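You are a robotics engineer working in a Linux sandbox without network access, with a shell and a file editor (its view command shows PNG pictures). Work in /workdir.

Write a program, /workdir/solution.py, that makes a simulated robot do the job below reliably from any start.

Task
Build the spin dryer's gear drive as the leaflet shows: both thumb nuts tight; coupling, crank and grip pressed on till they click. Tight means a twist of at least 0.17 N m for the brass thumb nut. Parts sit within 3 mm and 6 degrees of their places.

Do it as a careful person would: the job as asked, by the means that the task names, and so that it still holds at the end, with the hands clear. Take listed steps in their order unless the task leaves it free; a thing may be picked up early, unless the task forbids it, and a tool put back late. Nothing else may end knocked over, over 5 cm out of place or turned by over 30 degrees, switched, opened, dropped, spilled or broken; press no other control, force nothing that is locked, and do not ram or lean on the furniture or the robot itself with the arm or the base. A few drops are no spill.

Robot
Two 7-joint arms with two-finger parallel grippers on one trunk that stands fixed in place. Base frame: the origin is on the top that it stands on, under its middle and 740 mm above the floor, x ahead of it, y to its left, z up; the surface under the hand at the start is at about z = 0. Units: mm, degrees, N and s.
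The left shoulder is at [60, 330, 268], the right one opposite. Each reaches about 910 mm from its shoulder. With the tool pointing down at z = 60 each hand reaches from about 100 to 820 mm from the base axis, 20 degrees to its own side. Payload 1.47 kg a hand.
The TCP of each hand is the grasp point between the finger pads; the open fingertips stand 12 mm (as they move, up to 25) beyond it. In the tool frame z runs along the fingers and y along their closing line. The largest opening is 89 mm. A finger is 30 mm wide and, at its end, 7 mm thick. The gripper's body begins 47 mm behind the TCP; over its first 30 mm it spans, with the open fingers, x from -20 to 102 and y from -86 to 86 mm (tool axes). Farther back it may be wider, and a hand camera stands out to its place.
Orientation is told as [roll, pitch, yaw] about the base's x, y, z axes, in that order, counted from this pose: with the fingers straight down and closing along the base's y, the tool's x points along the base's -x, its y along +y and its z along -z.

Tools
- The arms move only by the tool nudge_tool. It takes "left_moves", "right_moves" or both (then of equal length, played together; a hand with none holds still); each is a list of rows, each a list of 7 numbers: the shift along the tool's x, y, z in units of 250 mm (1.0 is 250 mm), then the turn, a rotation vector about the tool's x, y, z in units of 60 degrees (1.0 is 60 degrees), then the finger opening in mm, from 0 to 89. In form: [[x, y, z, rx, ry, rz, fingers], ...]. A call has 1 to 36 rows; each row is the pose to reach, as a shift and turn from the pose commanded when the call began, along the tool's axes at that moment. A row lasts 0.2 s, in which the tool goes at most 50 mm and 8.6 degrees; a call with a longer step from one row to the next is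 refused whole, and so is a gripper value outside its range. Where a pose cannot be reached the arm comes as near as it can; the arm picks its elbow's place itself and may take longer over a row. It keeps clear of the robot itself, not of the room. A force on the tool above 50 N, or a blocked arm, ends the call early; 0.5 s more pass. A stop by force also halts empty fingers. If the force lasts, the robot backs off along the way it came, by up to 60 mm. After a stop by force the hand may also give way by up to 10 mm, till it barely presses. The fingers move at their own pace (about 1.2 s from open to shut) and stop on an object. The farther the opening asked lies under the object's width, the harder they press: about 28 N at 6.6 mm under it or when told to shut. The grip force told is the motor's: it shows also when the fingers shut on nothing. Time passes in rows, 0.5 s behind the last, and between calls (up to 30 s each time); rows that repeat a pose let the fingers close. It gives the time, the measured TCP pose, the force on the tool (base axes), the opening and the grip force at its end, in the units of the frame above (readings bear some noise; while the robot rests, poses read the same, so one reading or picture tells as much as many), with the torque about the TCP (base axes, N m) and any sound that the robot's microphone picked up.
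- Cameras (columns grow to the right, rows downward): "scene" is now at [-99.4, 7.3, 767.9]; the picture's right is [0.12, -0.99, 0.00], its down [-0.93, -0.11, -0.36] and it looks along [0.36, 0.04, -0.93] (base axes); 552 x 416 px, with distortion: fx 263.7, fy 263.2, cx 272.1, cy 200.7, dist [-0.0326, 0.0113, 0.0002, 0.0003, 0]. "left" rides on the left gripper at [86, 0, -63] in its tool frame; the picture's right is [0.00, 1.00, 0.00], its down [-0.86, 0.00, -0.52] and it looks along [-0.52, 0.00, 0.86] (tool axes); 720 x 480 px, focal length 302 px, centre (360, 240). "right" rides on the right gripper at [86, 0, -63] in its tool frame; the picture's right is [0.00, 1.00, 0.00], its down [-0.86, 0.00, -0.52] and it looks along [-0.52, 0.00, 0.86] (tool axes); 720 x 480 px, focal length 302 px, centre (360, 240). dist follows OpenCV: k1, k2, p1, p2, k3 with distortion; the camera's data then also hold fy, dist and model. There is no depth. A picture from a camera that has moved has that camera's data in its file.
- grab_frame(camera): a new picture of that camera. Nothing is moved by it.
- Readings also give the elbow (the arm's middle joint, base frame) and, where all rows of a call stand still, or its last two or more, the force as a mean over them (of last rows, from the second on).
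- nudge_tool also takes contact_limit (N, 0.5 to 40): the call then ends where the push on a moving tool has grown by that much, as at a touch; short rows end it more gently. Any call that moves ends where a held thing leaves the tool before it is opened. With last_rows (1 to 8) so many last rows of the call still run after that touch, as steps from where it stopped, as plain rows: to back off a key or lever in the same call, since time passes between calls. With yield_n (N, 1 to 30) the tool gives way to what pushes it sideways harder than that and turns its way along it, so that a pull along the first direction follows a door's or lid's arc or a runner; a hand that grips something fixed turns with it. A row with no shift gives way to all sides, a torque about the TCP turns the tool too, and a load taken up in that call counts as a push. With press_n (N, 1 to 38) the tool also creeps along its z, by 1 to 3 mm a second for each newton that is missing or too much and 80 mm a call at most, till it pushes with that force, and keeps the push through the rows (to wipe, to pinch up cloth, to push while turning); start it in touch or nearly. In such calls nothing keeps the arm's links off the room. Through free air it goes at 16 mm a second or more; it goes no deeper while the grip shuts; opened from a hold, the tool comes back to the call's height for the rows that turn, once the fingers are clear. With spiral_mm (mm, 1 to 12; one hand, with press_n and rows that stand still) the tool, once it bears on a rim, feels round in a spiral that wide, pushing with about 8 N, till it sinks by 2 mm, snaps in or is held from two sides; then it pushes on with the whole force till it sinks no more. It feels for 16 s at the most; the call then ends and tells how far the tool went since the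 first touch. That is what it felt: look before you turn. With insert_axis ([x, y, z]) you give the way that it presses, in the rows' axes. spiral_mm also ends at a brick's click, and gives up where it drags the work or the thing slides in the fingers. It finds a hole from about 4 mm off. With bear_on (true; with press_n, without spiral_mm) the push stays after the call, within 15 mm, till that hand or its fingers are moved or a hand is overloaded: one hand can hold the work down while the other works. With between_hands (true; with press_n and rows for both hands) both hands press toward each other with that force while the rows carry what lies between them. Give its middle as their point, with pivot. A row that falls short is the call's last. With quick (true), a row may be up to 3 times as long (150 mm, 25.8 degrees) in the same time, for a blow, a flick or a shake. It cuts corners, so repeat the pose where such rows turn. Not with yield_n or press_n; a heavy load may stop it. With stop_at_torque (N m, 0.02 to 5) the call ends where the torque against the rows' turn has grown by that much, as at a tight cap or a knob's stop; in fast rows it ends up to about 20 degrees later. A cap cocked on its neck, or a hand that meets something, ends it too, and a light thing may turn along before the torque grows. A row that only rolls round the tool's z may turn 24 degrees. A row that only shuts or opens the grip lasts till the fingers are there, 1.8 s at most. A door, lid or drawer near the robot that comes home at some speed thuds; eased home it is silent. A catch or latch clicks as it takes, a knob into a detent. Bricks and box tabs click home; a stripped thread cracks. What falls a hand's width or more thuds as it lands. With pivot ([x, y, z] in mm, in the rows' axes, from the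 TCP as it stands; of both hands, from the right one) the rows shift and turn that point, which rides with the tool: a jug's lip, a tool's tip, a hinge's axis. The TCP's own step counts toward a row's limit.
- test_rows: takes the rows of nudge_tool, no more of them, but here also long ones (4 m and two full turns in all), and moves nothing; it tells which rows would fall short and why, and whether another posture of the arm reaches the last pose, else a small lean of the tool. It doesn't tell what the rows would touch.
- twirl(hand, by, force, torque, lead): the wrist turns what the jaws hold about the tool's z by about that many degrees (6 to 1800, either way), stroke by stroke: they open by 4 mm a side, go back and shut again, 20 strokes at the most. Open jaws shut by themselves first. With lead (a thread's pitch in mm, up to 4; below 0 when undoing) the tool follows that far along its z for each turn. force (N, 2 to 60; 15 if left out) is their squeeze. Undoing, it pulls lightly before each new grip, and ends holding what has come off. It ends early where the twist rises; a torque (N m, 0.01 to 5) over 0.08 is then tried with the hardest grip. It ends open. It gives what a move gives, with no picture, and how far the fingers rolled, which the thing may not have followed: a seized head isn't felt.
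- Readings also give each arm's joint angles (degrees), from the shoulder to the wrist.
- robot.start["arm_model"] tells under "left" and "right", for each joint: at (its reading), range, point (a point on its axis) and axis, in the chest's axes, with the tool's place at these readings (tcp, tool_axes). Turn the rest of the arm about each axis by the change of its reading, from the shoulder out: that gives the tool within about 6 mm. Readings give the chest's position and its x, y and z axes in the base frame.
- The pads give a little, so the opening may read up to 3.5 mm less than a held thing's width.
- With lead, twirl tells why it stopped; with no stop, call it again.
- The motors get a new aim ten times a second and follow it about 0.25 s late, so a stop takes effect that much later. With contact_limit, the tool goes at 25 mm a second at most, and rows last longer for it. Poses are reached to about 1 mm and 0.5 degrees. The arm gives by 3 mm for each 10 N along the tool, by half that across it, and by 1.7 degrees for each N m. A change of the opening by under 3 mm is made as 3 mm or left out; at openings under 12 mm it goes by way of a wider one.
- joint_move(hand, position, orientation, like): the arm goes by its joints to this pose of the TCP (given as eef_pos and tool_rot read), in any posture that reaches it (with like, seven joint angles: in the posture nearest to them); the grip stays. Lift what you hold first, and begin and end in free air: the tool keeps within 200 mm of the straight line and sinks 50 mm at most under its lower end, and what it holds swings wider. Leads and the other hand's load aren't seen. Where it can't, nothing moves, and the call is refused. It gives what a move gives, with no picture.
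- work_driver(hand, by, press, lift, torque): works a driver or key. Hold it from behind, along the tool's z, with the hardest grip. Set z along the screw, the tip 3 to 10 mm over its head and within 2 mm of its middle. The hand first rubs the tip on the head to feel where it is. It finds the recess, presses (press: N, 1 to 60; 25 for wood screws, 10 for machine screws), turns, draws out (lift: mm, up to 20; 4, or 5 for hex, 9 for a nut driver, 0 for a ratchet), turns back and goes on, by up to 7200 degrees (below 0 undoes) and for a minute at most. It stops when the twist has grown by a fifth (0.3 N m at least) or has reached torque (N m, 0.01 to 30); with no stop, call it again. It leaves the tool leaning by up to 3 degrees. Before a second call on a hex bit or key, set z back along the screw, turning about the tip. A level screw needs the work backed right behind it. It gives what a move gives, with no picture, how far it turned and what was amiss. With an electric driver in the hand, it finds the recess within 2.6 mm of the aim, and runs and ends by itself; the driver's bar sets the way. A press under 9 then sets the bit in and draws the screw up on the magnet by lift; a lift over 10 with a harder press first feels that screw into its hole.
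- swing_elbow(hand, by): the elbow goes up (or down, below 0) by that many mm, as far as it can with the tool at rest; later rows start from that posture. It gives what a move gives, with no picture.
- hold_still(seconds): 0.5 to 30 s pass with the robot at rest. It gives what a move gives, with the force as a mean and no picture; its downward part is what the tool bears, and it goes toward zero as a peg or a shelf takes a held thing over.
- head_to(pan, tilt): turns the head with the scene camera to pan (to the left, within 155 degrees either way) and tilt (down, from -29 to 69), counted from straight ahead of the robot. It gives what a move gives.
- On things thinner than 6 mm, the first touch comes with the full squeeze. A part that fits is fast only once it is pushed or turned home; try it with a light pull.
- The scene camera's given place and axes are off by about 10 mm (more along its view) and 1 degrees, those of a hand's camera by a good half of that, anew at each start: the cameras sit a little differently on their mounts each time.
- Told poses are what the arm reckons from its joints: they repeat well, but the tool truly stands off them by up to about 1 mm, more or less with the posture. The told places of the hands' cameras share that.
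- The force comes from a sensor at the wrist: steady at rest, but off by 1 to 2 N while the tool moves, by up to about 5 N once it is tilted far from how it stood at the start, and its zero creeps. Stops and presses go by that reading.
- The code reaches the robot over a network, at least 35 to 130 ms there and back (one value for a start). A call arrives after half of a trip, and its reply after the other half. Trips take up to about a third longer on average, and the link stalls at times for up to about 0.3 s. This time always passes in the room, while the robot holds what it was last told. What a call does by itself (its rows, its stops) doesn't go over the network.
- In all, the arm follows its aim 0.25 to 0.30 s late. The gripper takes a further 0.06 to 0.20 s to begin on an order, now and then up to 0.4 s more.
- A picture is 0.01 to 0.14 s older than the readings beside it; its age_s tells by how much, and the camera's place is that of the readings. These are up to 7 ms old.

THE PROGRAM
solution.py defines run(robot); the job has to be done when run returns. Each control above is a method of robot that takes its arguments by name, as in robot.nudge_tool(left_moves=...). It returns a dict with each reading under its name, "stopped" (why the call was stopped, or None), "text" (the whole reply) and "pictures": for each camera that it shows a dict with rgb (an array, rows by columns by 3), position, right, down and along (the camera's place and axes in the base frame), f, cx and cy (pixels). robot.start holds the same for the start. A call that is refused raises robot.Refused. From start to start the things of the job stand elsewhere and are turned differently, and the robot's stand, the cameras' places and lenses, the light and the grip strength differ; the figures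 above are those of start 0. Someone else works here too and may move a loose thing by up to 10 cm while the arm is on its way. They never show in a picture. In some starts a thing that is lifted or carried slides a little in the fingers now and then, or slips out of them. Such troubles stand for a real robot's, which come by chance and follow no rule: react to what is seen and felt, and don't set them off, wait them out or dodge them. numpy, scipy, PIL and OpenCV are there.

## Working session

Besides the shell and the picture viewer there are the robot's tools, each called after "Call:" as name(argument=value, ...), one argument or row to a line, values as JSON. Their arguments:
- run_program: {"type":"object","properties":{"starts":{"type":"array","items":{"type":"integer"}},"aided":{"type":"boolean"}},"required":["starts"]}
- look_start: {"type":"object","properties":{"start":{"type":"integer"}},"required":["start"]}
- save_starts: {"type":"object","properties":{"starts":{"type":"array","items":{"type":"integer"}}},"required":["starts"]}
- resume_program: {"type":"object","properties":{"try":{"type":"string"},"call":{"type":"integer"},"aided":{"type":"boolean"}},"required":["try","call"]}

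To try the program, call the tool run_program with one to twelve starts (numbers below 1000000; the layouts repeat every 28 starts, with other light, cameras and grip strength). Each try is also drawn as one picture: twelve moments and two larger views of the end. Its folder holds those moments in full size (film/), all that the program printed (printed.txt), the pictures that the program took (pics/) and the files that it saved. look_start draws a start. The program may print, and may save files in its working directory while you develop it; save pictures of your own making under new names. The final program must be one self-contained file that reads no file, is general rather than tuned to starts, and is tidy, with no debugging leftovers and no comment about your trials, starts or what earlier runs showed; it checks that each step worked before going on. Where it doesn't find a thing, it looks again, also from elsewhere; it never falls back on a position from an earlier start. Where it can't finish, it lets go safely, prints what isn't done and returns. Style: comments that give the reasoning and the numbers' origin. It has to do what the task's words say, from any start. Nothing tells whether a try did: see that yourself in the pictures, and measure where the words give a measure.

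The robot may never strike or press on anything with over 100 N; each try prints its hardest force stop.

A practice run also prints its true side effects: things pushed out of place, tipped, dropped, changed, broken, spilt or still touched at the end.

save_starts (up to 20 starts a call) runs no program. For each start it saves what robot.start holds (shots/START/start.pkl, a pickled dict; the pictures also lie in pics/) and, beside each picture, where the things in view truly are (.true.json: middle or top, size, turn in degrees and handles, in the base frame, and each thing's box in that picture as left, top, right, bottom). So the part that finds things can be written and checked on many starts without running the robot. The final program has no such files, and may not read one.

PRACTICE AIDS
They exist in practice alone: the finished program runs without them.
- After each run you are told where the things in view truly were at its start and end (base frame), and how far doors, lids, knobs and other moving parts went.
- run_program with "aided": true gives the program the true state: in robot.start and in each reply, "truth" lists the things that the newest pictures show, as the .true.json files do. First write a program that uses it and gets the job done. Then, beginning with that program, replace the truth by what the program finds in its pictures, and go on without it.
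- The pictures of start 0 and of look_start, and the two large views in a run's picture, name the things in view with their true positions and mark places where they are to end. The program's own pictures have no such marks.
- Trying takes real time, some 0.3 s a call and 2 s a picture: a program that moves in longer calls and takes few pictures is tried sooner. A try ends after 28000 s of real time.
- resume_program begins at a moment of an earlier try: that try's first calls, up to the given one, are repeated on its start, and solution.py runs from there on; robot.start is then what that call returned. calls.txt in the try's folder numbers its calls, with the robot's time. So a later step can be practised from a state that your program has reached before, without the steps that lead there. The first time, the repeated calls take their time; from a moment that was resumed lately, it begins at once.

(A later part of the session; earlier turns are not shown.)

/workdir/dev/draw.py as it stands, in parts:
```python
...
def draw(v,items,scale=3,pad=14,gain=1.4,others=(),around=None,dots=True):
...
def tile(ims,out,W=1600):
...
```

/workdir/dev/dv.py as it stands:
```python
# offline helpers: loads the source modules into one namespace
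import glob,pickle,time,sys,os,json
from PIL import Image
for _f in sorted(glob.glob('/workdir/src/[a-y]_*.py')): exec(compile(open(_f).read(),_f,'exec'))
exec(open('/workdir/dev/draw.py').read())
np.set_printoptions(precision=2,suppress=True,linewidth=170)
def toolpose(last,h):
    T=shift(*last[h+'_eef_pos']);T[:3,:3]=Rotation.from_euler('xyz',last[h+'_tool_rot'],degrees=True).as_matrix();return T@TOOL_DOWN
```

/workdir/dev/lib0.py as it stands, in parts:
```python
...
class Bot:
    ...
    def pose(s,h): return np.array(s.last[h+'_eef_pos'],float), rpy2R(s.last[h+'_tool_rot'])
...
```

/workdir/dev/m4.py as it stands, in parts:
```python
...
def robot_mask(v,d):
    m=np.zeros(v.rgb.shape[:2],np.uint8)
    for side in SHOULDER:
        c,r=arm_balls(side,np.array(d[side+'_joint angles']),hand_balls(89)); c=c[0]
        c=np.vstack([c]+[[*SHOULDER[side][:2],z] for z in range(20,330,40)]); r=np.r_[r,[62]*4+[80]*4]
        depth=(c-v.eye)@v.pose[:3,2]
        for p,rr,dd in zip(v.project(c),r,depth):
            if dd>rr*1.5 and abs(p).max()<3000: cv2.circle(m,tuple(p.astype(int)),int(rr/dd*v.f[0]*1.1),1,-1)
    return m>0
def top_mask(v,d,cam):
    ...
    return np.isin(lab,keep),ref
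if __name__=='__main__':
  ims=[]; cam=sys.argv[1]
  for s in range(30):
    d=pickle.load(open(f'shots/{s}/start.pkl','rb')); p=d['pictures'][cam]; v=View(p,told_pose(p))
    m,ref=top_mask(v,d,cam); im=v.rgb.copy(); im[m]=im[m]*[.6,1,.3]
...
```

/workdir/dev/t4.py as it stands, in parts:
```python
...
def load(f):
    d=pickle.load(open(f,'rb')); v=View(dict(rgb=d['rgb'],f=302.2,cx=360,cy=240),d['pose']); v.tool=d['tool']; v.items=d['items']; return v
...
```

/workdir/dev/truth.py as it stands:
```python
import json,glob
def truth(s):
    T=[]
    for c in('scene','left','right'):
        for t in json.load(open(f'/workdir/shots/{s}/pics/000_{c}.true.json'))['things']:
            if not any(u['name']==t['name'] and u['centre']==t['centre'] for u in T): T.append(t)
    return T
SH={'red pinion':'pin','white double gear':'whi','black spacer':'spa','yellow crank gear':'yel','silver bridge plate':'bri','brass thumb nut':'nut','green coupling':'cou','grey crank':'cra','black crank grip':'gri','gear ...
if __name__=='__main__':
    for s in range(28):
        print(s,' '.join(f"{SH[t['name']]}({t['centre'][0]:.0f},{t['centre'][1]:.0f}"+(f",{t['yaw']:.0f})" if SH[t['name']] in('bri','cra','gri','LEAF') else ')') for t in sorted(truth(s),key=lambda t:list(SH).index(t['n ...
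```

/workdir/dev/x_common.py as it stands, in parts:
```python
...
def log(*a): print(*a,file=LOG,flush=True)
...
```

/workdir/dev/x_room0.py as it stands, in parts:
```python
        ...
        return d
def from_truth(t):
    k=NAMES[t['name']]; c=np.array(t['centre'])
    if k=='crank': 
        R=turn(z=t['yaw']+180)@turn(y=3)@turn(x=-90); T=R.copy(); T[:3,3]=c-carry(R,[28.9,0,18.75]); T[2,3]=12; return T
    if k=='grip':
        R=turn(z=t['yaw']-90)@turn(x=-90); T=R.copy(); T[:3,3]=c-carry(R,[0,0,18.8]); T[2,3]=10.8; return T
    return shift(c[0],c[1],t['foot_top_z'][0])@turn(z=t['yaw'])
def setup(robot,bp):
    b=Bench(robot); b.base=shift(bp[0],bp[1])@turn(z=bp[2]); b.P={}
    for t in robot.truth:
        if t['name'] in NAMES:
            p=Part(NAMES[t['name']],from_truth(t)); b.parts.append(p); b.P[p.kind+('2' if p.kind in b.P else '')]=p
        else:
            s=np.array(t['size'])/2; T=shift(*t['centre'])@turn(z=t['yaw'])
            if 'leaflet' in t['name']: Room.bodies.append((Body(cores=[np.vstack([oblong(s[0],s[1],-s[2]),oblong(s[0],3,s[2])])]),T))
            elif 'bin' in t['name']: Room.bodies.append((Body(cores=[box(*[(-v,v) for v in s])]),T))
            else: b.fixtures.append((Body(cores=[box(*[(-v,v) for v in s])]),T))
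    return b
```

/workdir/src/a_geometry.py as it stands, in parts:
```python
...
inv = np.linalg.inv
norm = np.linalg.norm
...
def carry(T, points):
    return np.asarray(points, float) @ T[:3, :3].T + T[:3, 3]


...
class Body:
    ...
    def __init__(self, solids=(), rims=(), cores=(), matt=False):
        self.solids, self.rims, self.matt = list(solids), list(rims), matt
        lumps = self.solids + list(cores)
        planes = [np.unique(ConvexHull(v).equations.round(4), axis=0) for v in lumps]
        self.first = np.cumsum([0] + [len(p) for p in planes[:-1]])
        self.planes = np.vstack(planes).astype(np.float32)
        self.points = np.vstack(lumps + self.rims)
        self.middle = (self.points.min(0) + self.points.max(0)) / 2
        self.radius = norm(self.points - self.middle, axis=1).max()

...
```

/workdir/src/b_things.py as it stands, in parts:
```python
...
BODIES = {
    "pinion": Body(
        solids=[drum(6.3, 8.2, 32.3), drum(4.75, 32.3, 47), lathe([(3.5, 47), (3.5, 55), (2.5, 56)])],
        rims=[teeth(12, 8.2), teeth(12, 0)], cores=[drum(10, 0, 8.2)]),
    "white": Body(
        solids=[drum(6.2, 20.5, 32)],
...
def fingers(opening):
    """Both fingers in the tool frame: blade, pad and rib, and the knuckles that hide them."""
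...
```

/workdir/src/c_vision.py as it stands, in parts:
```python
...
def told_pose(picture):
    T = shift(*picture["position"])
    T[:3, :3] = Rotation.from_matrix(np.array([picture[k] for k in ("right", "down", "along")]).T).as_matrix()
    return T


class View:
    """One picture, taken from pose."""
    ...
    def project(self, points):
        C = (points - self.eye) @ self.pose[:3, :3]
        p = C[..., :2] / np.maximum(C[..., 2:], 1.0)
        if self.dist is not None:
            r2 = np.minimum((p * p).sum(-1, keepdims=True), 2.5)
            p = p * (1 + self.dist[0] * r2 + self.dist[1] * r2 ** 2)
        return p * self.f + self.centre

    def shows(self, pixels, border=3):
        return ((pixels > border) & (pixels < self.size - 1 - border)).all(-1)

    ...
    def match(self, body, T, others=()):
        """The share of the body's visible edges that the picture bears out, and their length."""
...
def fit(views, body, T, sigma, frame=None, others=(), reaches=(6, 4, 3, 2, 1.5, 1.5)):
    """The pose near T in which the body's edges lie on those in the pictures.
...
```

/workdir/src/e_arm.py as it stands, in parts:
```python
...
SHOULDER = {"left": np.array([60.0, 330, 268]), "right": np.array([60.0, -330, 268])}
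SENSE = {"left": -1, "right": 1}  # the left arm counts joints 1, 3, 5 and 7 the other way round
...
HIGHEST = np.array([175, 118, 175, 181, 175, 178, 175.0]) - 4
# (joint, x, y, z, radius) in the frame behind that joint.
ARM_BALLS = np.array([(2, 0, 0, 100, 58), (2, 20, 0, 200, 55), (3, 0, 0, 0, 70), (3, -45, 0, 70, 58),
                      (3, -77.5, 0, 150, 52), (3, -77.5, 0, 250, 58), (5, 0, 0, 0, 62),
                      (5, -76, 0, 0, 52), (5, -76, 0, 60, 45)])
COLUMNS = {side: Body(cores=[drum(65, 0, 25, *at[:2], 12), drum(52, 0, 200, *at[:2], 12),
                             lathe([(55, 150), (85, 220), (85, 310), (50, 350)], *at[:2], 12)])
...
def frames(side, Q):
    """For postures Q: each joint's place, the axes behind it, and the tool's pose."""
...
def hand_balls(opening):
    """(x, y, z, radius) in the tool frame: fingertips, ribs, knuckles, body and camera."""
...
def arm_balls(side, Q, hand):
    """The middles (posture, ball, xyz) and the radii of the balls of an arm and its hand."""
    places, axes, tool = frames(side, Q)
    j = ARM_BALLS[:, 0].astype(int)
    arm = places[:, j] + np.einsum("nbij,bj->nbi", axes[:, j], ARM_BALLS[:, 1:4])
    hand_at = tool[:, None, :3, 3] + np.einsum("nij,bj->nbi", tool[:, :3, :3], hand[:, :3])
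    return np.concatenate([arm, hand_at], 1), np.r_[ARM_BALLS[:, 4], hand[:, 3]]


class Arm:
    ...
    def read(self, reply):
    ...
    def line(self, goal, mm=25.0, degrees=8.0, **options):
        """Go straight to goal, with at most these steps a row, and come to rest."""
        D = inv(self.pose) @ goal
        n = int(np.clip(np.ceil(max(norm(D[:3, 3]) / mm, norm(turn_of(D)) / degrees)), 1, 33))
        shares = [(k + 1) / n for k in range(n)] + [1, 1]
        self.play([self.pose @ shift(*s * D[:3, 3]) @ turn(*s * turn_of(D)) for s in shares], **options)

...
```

View /workdir/dev/v.png

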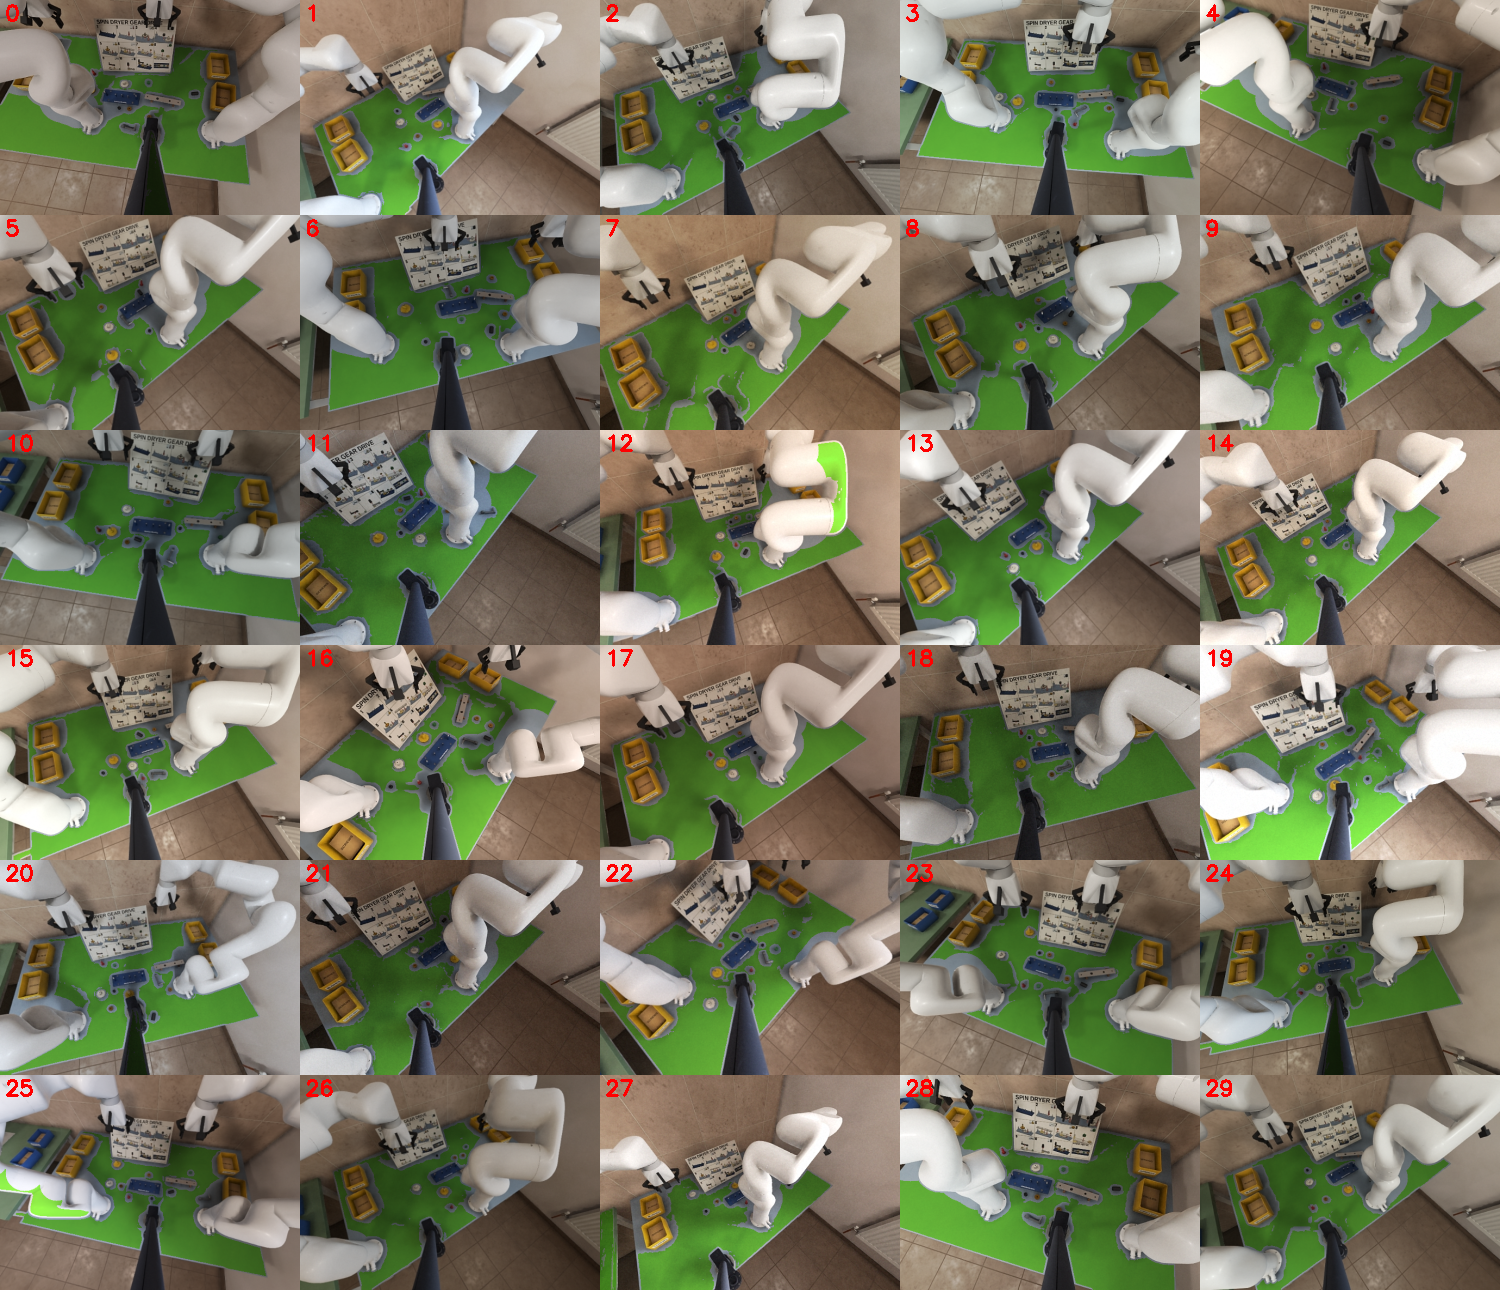

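```bash
cd /workdir && cat > dev/m5.py <<'E'
exec(open('/workdir/dev/m4.py').read().split("if __name__")[0])
g=np.mgrid[-170:171:10,-170:171:10,-120:421:10]; P=g.reshape(3,-1).T.astype(float)
if not os.path.exists('dev/hull.pkl'):
  hit={j:np.zeros(len(P)) for j in range(6)}; tot={j:np.zeros(len(P)) for j in range(6)}
  for s in range(30):
    d=pickle.load(open(f'shots/{s}/start.pkl','rb')); p=d['pictures']['scene']; v=View(p,told_pose(p))
    m,ref=top_mask(v,d,'scene'); L=np.log(v.image+8); b=L[...,2]+L[...,1]-2*L[...,0]; lum=L.mean(2); l0=np.median(lum[m])
    out=((b<ref-.42)|(lum<l0-.15)|(m&(lum<l0+.25))).astype(np.float32)
    for side in SHOULDER:
        pl,ax,_=frames(side,np.array(d[side+'_joint angles']))
        for j in range(6):
            W=pl[0,j]+P@ax[0,j].T; px=v.project(W); ok=v.shows(px)&((W-v.eye)@v.pose[:3,2]>60); q=px[ok].round().astype(int)
            tot[j][ok]+=1; hit[j][ok]+=out[q[:,1],q[:,0]]
            if side=='left': pass
        pickle.dump((hit,tot),open('dev/hull.pkl','wb'))
hit,tot=pickle.load(open('dev/hull.pkl','rb')); ims=[]
for j in range(6):
    ins=(1-hit[j]/np.maximum(tot[j],1))*(tot[j]>8); ins=ins.reshape(g.shape[1:])
    for a in (1,0):
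        im=np.clip((ins.max(a).T[::-1]-.7)/.3,0,1); im=cv2.cvtColor(cv2.resize((im*255).astype(np.uint8),None,fx=7,fy=7,interpolation=0),cv2.COLOR_GRAY2RGB)
        f=lambda u,z:(int((u+175)*.7),int((425-z)*.7))
        for jj,x,y,z,r in ARM_BALLS:
            if jj==j: cv2.circle(im,f((y,x)[a],z),int(r*.7),(255,0,0),1)
        for u in(-100,0,100): cv2.line(im,f(u,-120),f(u,420),(0,160,0))
        for z in range(-100,401,100): cv2.line(im,f(-170,z),f(170,z),(0,160,0))
        cv2.putText(im,f'{j} {"yx"[a]}',(5,20),0,.7,(255,0,0),2); ims.append(im)
tile(ims,'dev/v.png',1500)
E
python dev/m5.py
```

```text
(no output)
```

View /workdir/dev/v.png

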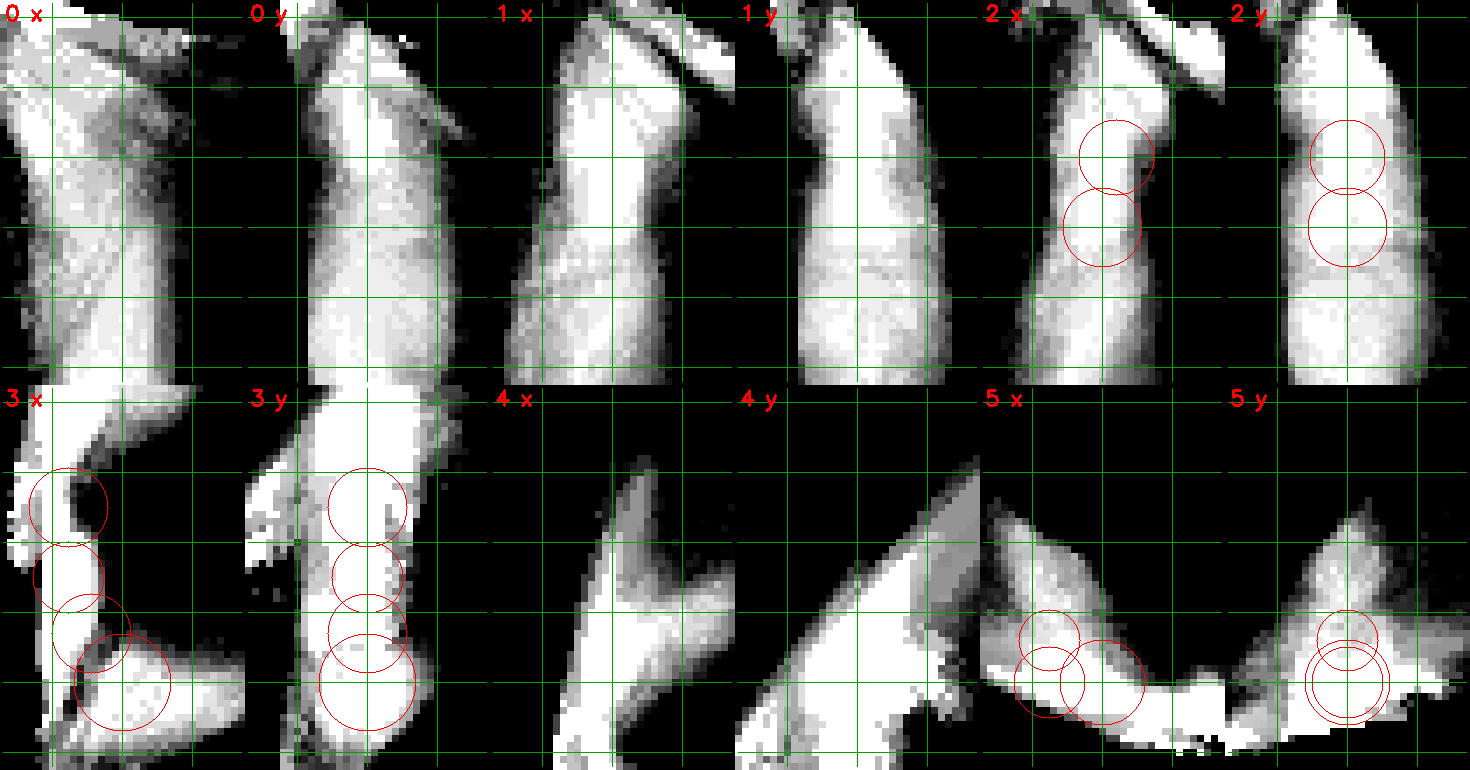

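```bash
cd /workdir && cat > dev/m6.py <<'E'
exec(open('/workdir/dev/dv.py').read())
ims=[]
for s in map(int,sys.argv[1:]):
    d=pickle.load(open(f'shots/{s}/start.pkl','rb')); p=d['pictures']['scene']; v=View(p,told_pose(p)); im=v.rgb.copy()
    for side in SHOULDER:
        c,r=arm_balls(side,np.array(d[side+'_joint angles']),hand_balls(89)); c=c[0]
        for k,(cc,rr) in enumerate(zip(c,r)):
            if rr<15: continue
            u=cc-v.eye; D=norm(u); u/=D; a=np.cross(u,[0,0.01,1]); a/=norm(a); b=np.cross(u,a); t=np.linspace(0,6.3,30)[:,None]
            px=v.project(cc+rr*D/np.sqrt(D*D-rr*rr)*(a*np.cos(t)+b*np.sin(t)))
            j=int(ARM_BALLS[k,0]) if k<len(ARM_BALLS) else 6
            cv2.polylines(im,[px.astype(np.int32)],True,[(0,0,0),(255,0,0),(0,160,0),(0,0,255),(255,0,255),(255,140,0),(0,200,200)][j],1)
    print(s,np.round(d['left_joint angles']),np.round(d['right_joint angles']))
    ims.append(im)
tile(ims,'dev/v.png',1660)
E
python dev/m6.py 12 25 20 1 2 27
```

```text
12 [  30.   13.   15.   80.   -3.   87. -136.] [-53. -34.  22. 127.  12.  85. 145.]
25 [  70.  -32.  -40.  121.  -20.   84. -143.] [  58.  -24.  -20.  116.   -8.   86. -140.]
20 [  51.  -18.  -14.  114.   -4.   84. -141.] [  83.  -43.  -63.  120.  -38.   85. -148.]
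1 [  32.   11.   10.   90.   -2.   80. -138.] [-90. -15.   1. 117.   0.  78.  91.]
2 [  29.   12.   15.   92.   -3.   76. -136.] [-53. -38.  18. 124.  11.  92. 142.]
27 [  28.   11.   14.   93.   -3.   76. -138.] [-87. -15.  -2. 116.  -0.  80.  92.]
```

View /workdir/dev/v.png

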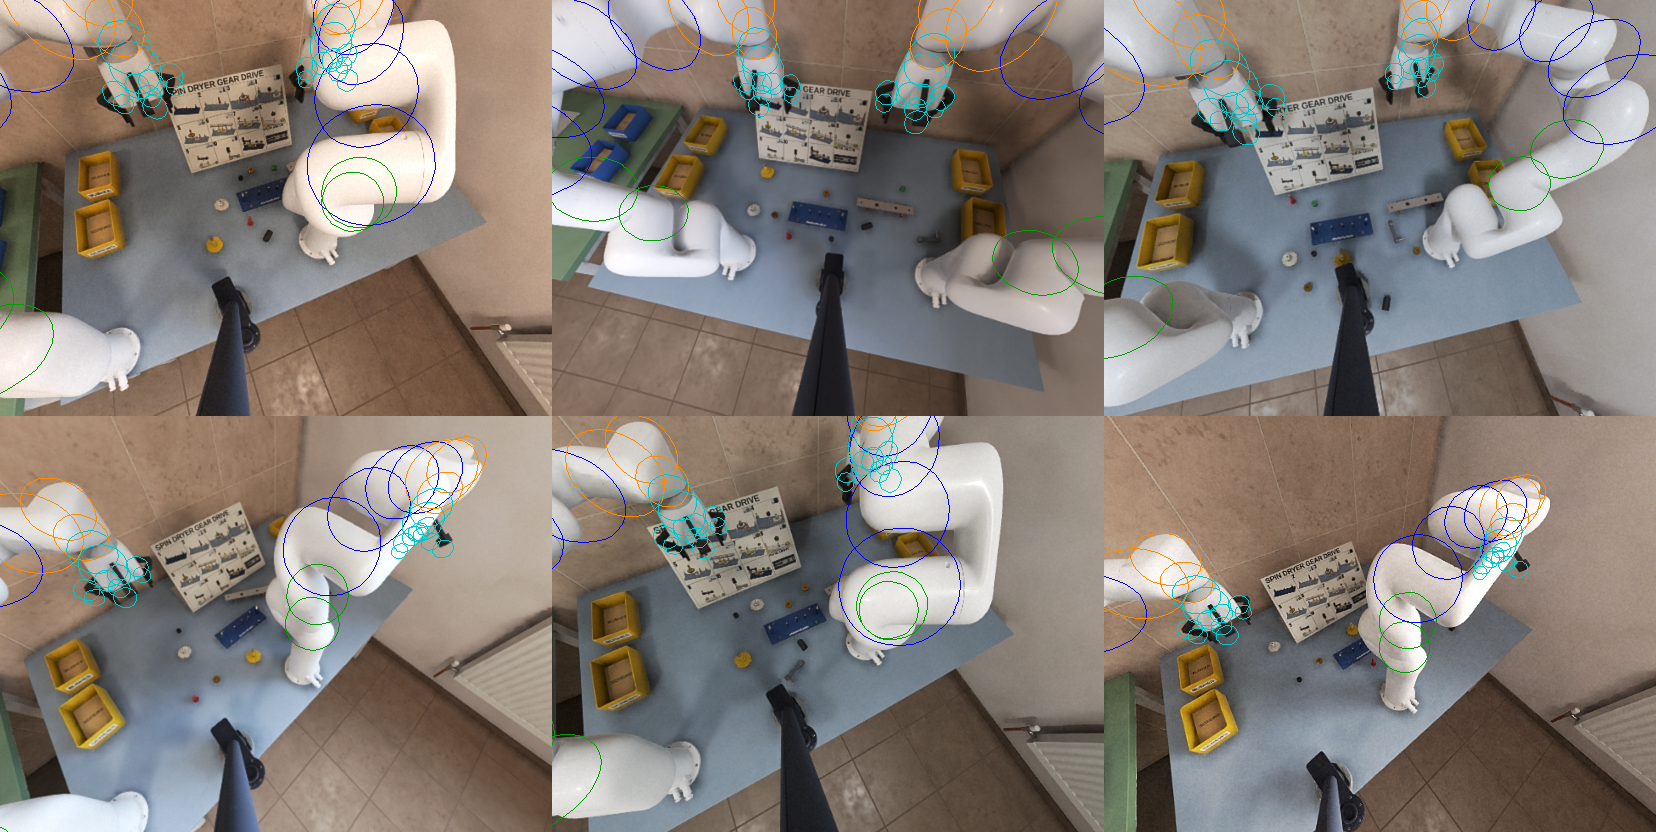

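```bash
cd /workdir && python - <<'E'
import re
s=open('src/e_arm.py').read()
a=s.index('# (joint, x, y, z, radius)'); b=s.index('COLUMNS =')
s=s[:a]+'''# (joint, x, y, z, radius) in the frame behind that joint, from the right arm's outline in the
# scene camera; the left arm is its mirror image. The last three balls are the wrist.
ARM_BALLS = np.array([(1, 0, -15, 0, 55), (1, 0, 78, 0, 55), (1, 0, 88, 65, 48), (1, 0, 75, 130, 52),
                      (1, 0, 0, 140, 58), (2, 15, 0, 215, 52), (3, 0, 0, 0, 58), (3, 0, -72, 0, 55),
                      (3, -38, -85, 65, 48), (3, -77.5, -70, 130, 52), (3, -77.5, 0, 140, 55),
                      (4, 0, -10, -130, 48), (4, 0, -62, -115, 45), (4, 0, -72, -55, 42),
                      (4, 0, -62, 0, 48), (5, 0, 0, 0, 52), (5, -76, 0, 0, 52), (5, -76, 0, 60, 45)])
'''+s[b:]
s=s.replace('axes[:, j], ARM_BALLS[:, 1:4])','axes[:, j], ARM_BALLS[:, 1:4] * [1, SENSE[side], 1])')
open('src/e_arm.py','w').write(s)
E
sed -i 's/(255,0,255),(255,140,0)/(255,0,255),(255,140,0)/' dev/m6.py; python dev/m6.py 12 25 20 1 22 14
```

```text
12 [  30.   13.   15.   80.   -3.   87. -136.] [-53. -34.  22. 127.  12.  85. 145.]
25 [  70.  -32.  -40.  121.  -20.   84. -143.] [  58.  -24.  -20.  116.   -8.   86. -140.]
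20 [  51.  -18.  -14.  114.   -4.   84. -141.] [  83.  -43.  -63.  120.  -38.   85. -148.]
1 [  32.   11.   10.   90.   -2.   80. -138.] [-90. -15.   1. 117.   0.  78.  91.]
22 [  44.    3.    4.  104.   -0.   73. -132.] [ 106.  -44.  -80.  102.  -43.   88. -148.]
14 [  48.    8.    4.   91.   -0.   81. -128.] [-87. -14.  -2. 126.  -0.  68.  92.]
```

View /workdir/dev/v.png

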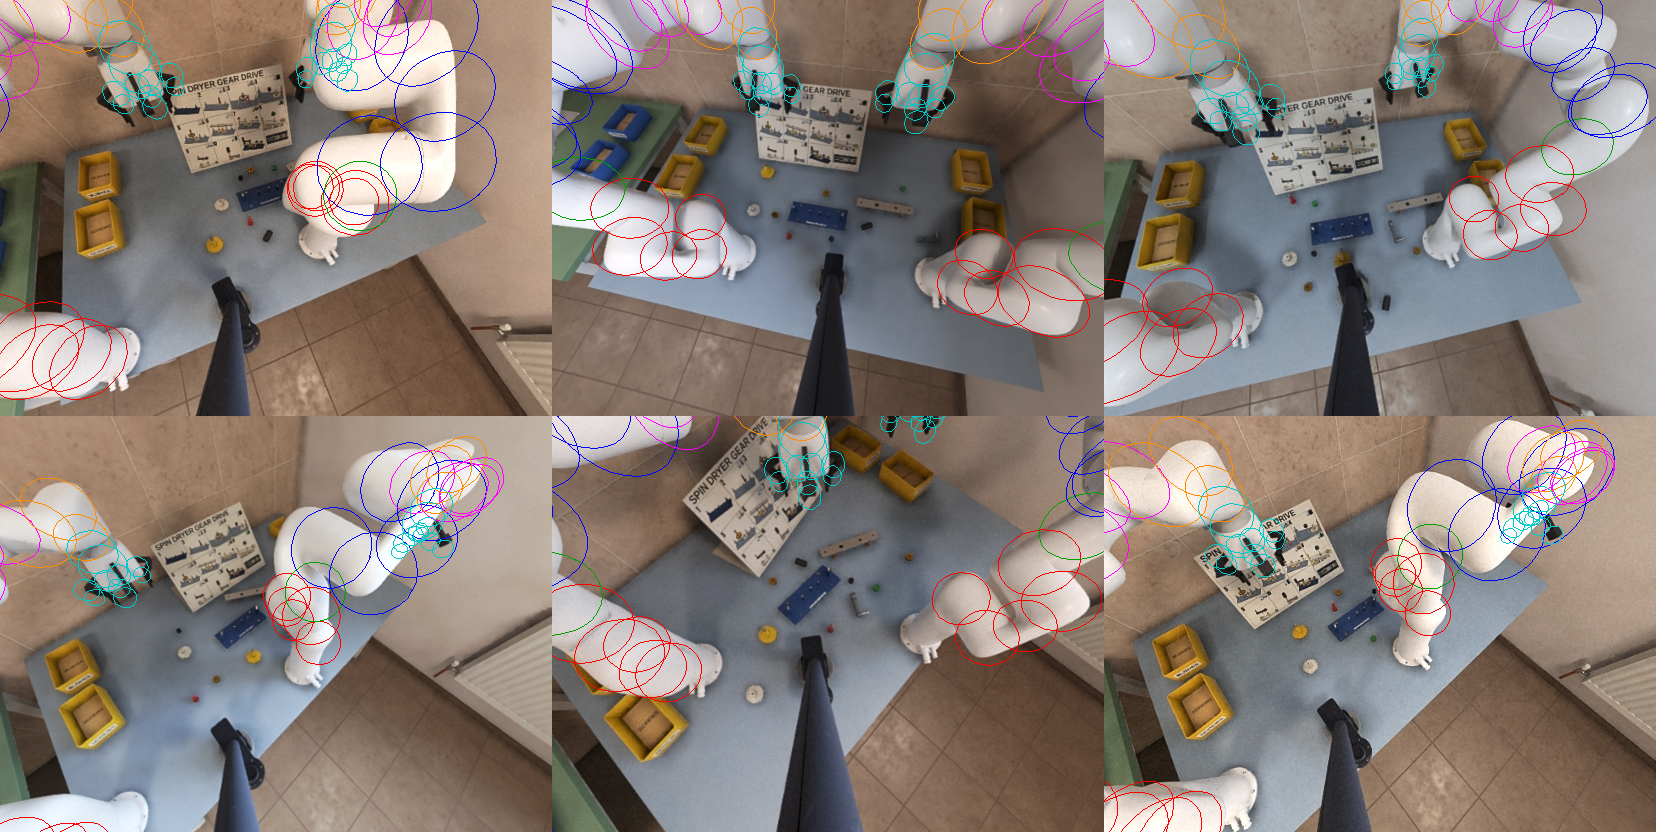

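```bash
cd /workdir && sed -i 's/(3, 0, -72, 0, 55)/(3, 0, -65, 0, 55)/; s/(3, -38, -85, 65, 48), (3, -77.5, -70, 130, 52)/(3, -38, -78, 65, 48), (3, -77.5, -62, 130, 52)/' src/e_arm.py && cat > dev/m7.py <<'E'
exec(open('/workdir/dev/m4.py').read().split("if __name__")[0])
from truth import truth
NAMES={'red pinion':'pinion','white double gear':'white','black spacer':'spacer','yellow crank gear':'yellow','silver bridge plate':'bridge','brass thumb nut':'nut','green coupling':'coupling','grey crank':'crank','black crank grip':'grip'}
exec(open('/workdir/dev/x_room0.py').read().split('def from_truth')[1].split('def setup')[0].join(['def from_truth','']))
def sil(v,body,T):
    m=np.zeros(v.rgb.shape[:2],np.uint8)
    for l in body.lumps: cv2.fillConvexPoly(m,(cv2.convexHull(v.project(carry(T,l)).astype(np.float32))*16).round().astype(np.int32),1,shift=4)
    return m
S={}; ims={}
for s in range(30):
    d=pickle.load(open(f'shots/{s}/start.pkl','rb'))
    for cam in('left','right'):
        p=d['pictures'][cam]; tool=toolpose(d,cam); v=View(p,told_pose(p)); tc=inv(tool)@v.pose
        F=fit([View(p,tc)],fingers(88.7),np.eye(4),[5,5,5,.5,.5,.5],frame=tc,reaches=(30,25,20,15,10,6,4,3,2,1.5)); v=View(p,tool@inv(F)@tc,[(fingers(88.7),tool)])
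        m,ref=top_mask(v,d,cam); L=np.log(v.image+8); m=m.astype(np.float32)
        bg=(cv2.GaussianBlur(L*m[...,None],(0,0),10)+1e-3*cv2.GaussianBlur(L*m[...,None],(0,0),40))/(cv2.GaussianBlur(m,(0,0),10)+1e-3*cv2.GaussianBlur(m,(0,0),40)+1e-9)[...,None]; D=L-bg
        for t in json.load(open(f'shots/{s}/pics/000_{cam}.true.json'))['things']:
            if t['name'] not in NAMES or 'box' not in t: continue
            k=NAMES[t['name']]; b=BODIES[k]; T=from_truth(t)
            if not v.shows(v.project(carry(T,b.points))).all() or norm(T[:3,3]-v.eye)>700: continue
            T=fit([v],b,T,[4,4,0,0,0,1],reaches=(8,6,4,3,2,1.5)); mt=v.match(b,T)[0]
            q=sil(v,b,T)>0; X=D[q]; X=np.c_[X.mean(1),X[:,0]-X[:,1],X[:,1]-X[:,2]]
            if mt>.3: S.setdefault(k,[]).append(np.r_[np.percentile(X,[20,50,80],axis=0).T.ravel(),mt,norm(T[:3,3]-v.eye)])
            im=draw(v,[],2,30 if k!='bridge' else 60,1.,around=carry(T,b.middle),dots=False); im=cv2.resize(im,(110,110)); cv2.putText(im,f'{mt:.2f}',(2,12),0,.45,(255,255,0),1); ims.setdefault(k,[]).append(im)
for k,a in S.items():
    a=np.array(a); print(k,len(a)); print('  min',a.min(0)); print('  med',np.median(a,0)); print('  max',a.max(0))
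tile([im for k in ims for im in (ims[k]+[np.zeros((110,110,3),np.uint8)]*14)[:14]],'dev/v.png',1540)
E
sed -i 's/        lumps = self.solids + list(cores)/        self.lumps = lumps = self.solids + list(cores)/' src/a_geometry.py; cd /workdir && PYTHONPATH=dev python dev/m7.py
```

```text
Traceback (most recent call last):
  File "/workdir/dev/m7.py", line 1, in <module>
    exec(open('/workdir/dev/m4.py').read().split("if __name__")[0])
    ~~~~^^^^^^^^^^^^^^^^^^^^^^^^^^^^^^^^^^^^^^^^^^^^^^^^^^^^^^^^^^^
  File "<string>", line 1, in <module>
  File "<string>", line 4, in <module>
  File "/workdir/src/a_geometry.py", line 3, in <module>
    import cv2
ModuleNotFoundError: No module named 'cv2'
```

View /workdir/dev/v.png

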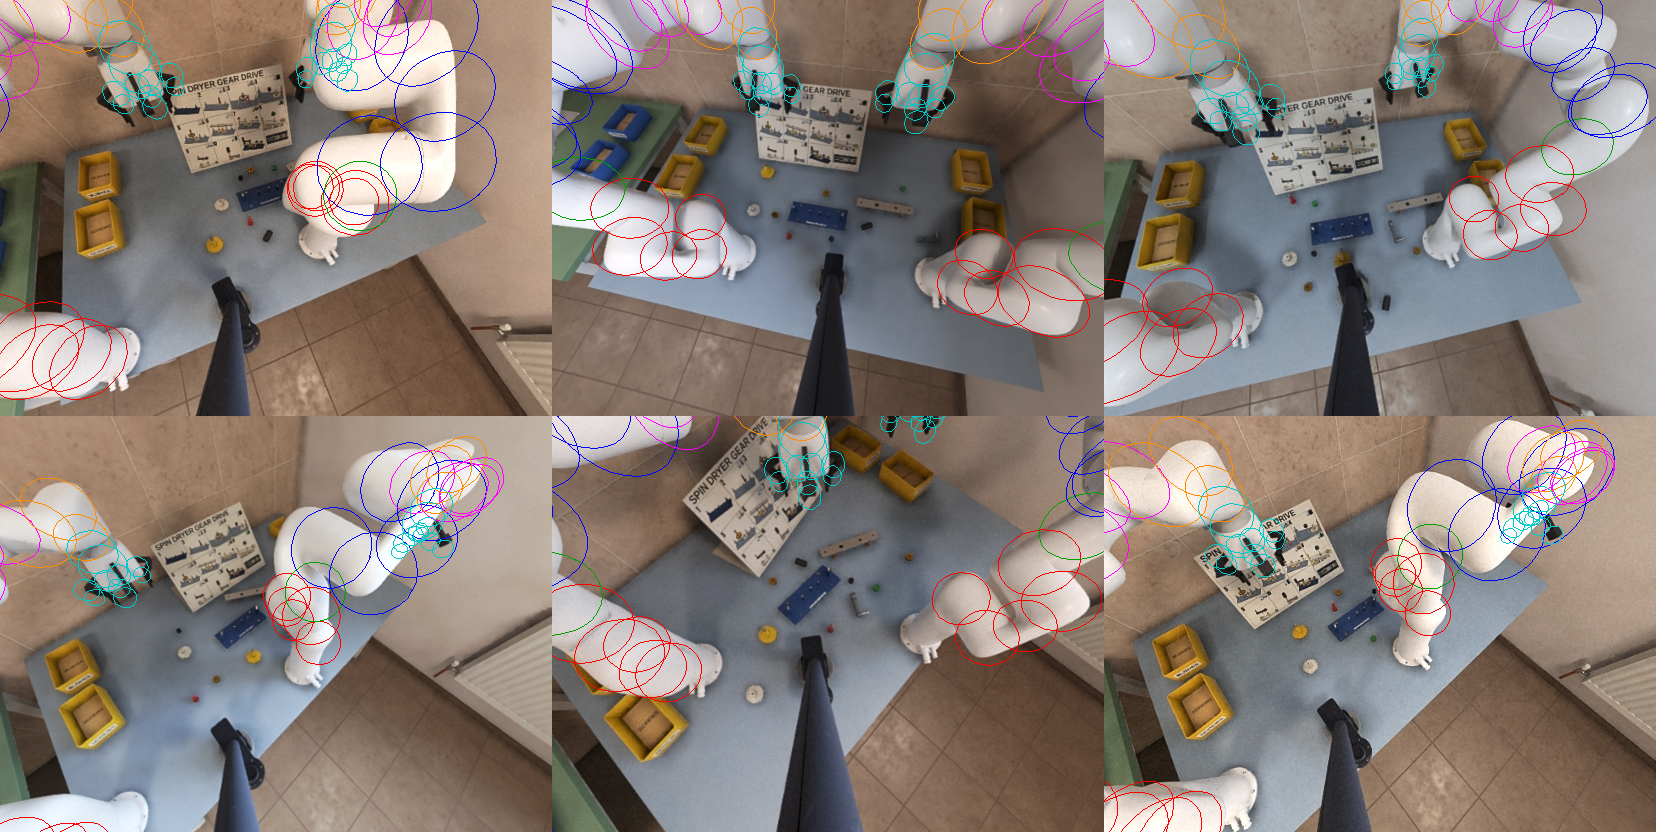

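```bash
cd /workdir && sed -i '/^from truth import/d' dev/m7.py && python dev/m7.py
```

```text
pinion 19
  min [ -1.08  -0.86  -0.44   0.12   0.57   0.92  -0.     0.05   0.09   0.34 363.12]
  med [ -0.8   -0.57  -0.26   0.26   0.84   1.09   0.03   0.09   0.15   0.48 476.13]
  max [ -0.54  -0.42  -0.17   0.32   1.02   1.23   0.05   0.12   0.2    0.65 697.15]
white 18
  min [ -0.63  -0.18   0.07   0.08   0.1    0.11   0.1    0.12   0.15   0.37 349.33]
  med [ -0.07   0.24   0.38   0.1    0.12   0.14   0.13   0.15   0.18   0.48 470.96]
  max [  0.05   0.31   0.43   0.13   0.14   0.16   0.16   0.18   0.21   0.69 685.97]
spacer 23
  min [ -1.55  -1.14  -0.95  -0.01   0.02   0.08  -0.     0.02   0.07   0.62 344.86]
  med [ -1.32  -1.02  -0.7    0.02   0.07   0.1    0.01   0.06   0.09   0.75 458.14]
  max [ -0.96  -0.85  -0.43   0.04   0.09   0.12   0.03   0.08   0.12   0.84 666.26]
bridge 24
  min [ -1.09  -0.98  -0.72   0.06   0.1    0.12   0.05   0.09   0.12   0.61 343.33]
  med [  0.05   0.15   0.21   0.12   0.15   0.17   0.11   0.14   0.16   0.82 494.21]
  max [  0.24   0.39   0.49   0.17   0.18   0.2    0.16   0.18   0.19   0.94 694.54]
nut 52
  min [ -1.03  -0.91  -0.65   0.09   0.28   0.39   0.12   0.57   1.06   0.65 374.98]
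  med [ -0.73  -0.58  -0.41   0.23   0.41   0.46   0.33   0.95   1.22   0.75 466.6 ]
  max [ -0.51  -0.22  -0.13   0.34   0.45   0.52   0.6    1.12   1.32   0.86 640.35]
coupling 26
  min [ -1.02  -0.71  -0.48  -0.53  -0.46  -0.31   0.09   0.43   0.55   0.32 372.97]
  med [ -0.7   -0.56  -0.41  -0.49  -0.41  -0.22   0.25   0.5    0.6    0.65 504.57]
  max [ -0.57  -0.47  -0.27  -0.41  -0.36  -0.09   0.39   0.59   0.65   0.78 664.44]
crank 13
  min [ -1.16  -0.59  -0.35  -0.     0.04   0.08  -0.01   0.03   0.08   0.54 332.97]
  med [ -0.7   -0.46  -0.24   0.03   0.06   0.09   0.03   0.06   0.08   0.62 515.29]
  max [ -0.4   -0.28  -0.04   0.06   0.1    0.18   0.05   0.09   0.21   0.82 637.58]
grip 22
  min [ -1.48  -1.21  -0.98  -0.     0.     0.01  -0.01  -0.     0.     0.3  348.56]
  med [ -1.19  -0.97  -0.8    0.04   0.09   0.11   0.03   0.08   0.1    0.91 471.07]
  max [ -0.1   -0.03  -0.     0.07   0.12   0.15   0.07   0.11   0.21   0.98 695.43]
yellow 12
  min [ -0.7   -0.38  -0.19   0.06   0.22   0.26   0.06   0.72   1.3    0.52 391.43]
  med [ -0.39  -0.23  -0.15   0.23   0.29   0.32   0.65   1.25   1.36   0.65 477.81]
  max [ -0.25  -0.15  -0.04   0.26   0.3    0.34   0.73   1.32   1.42   0.79 658.62]
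```

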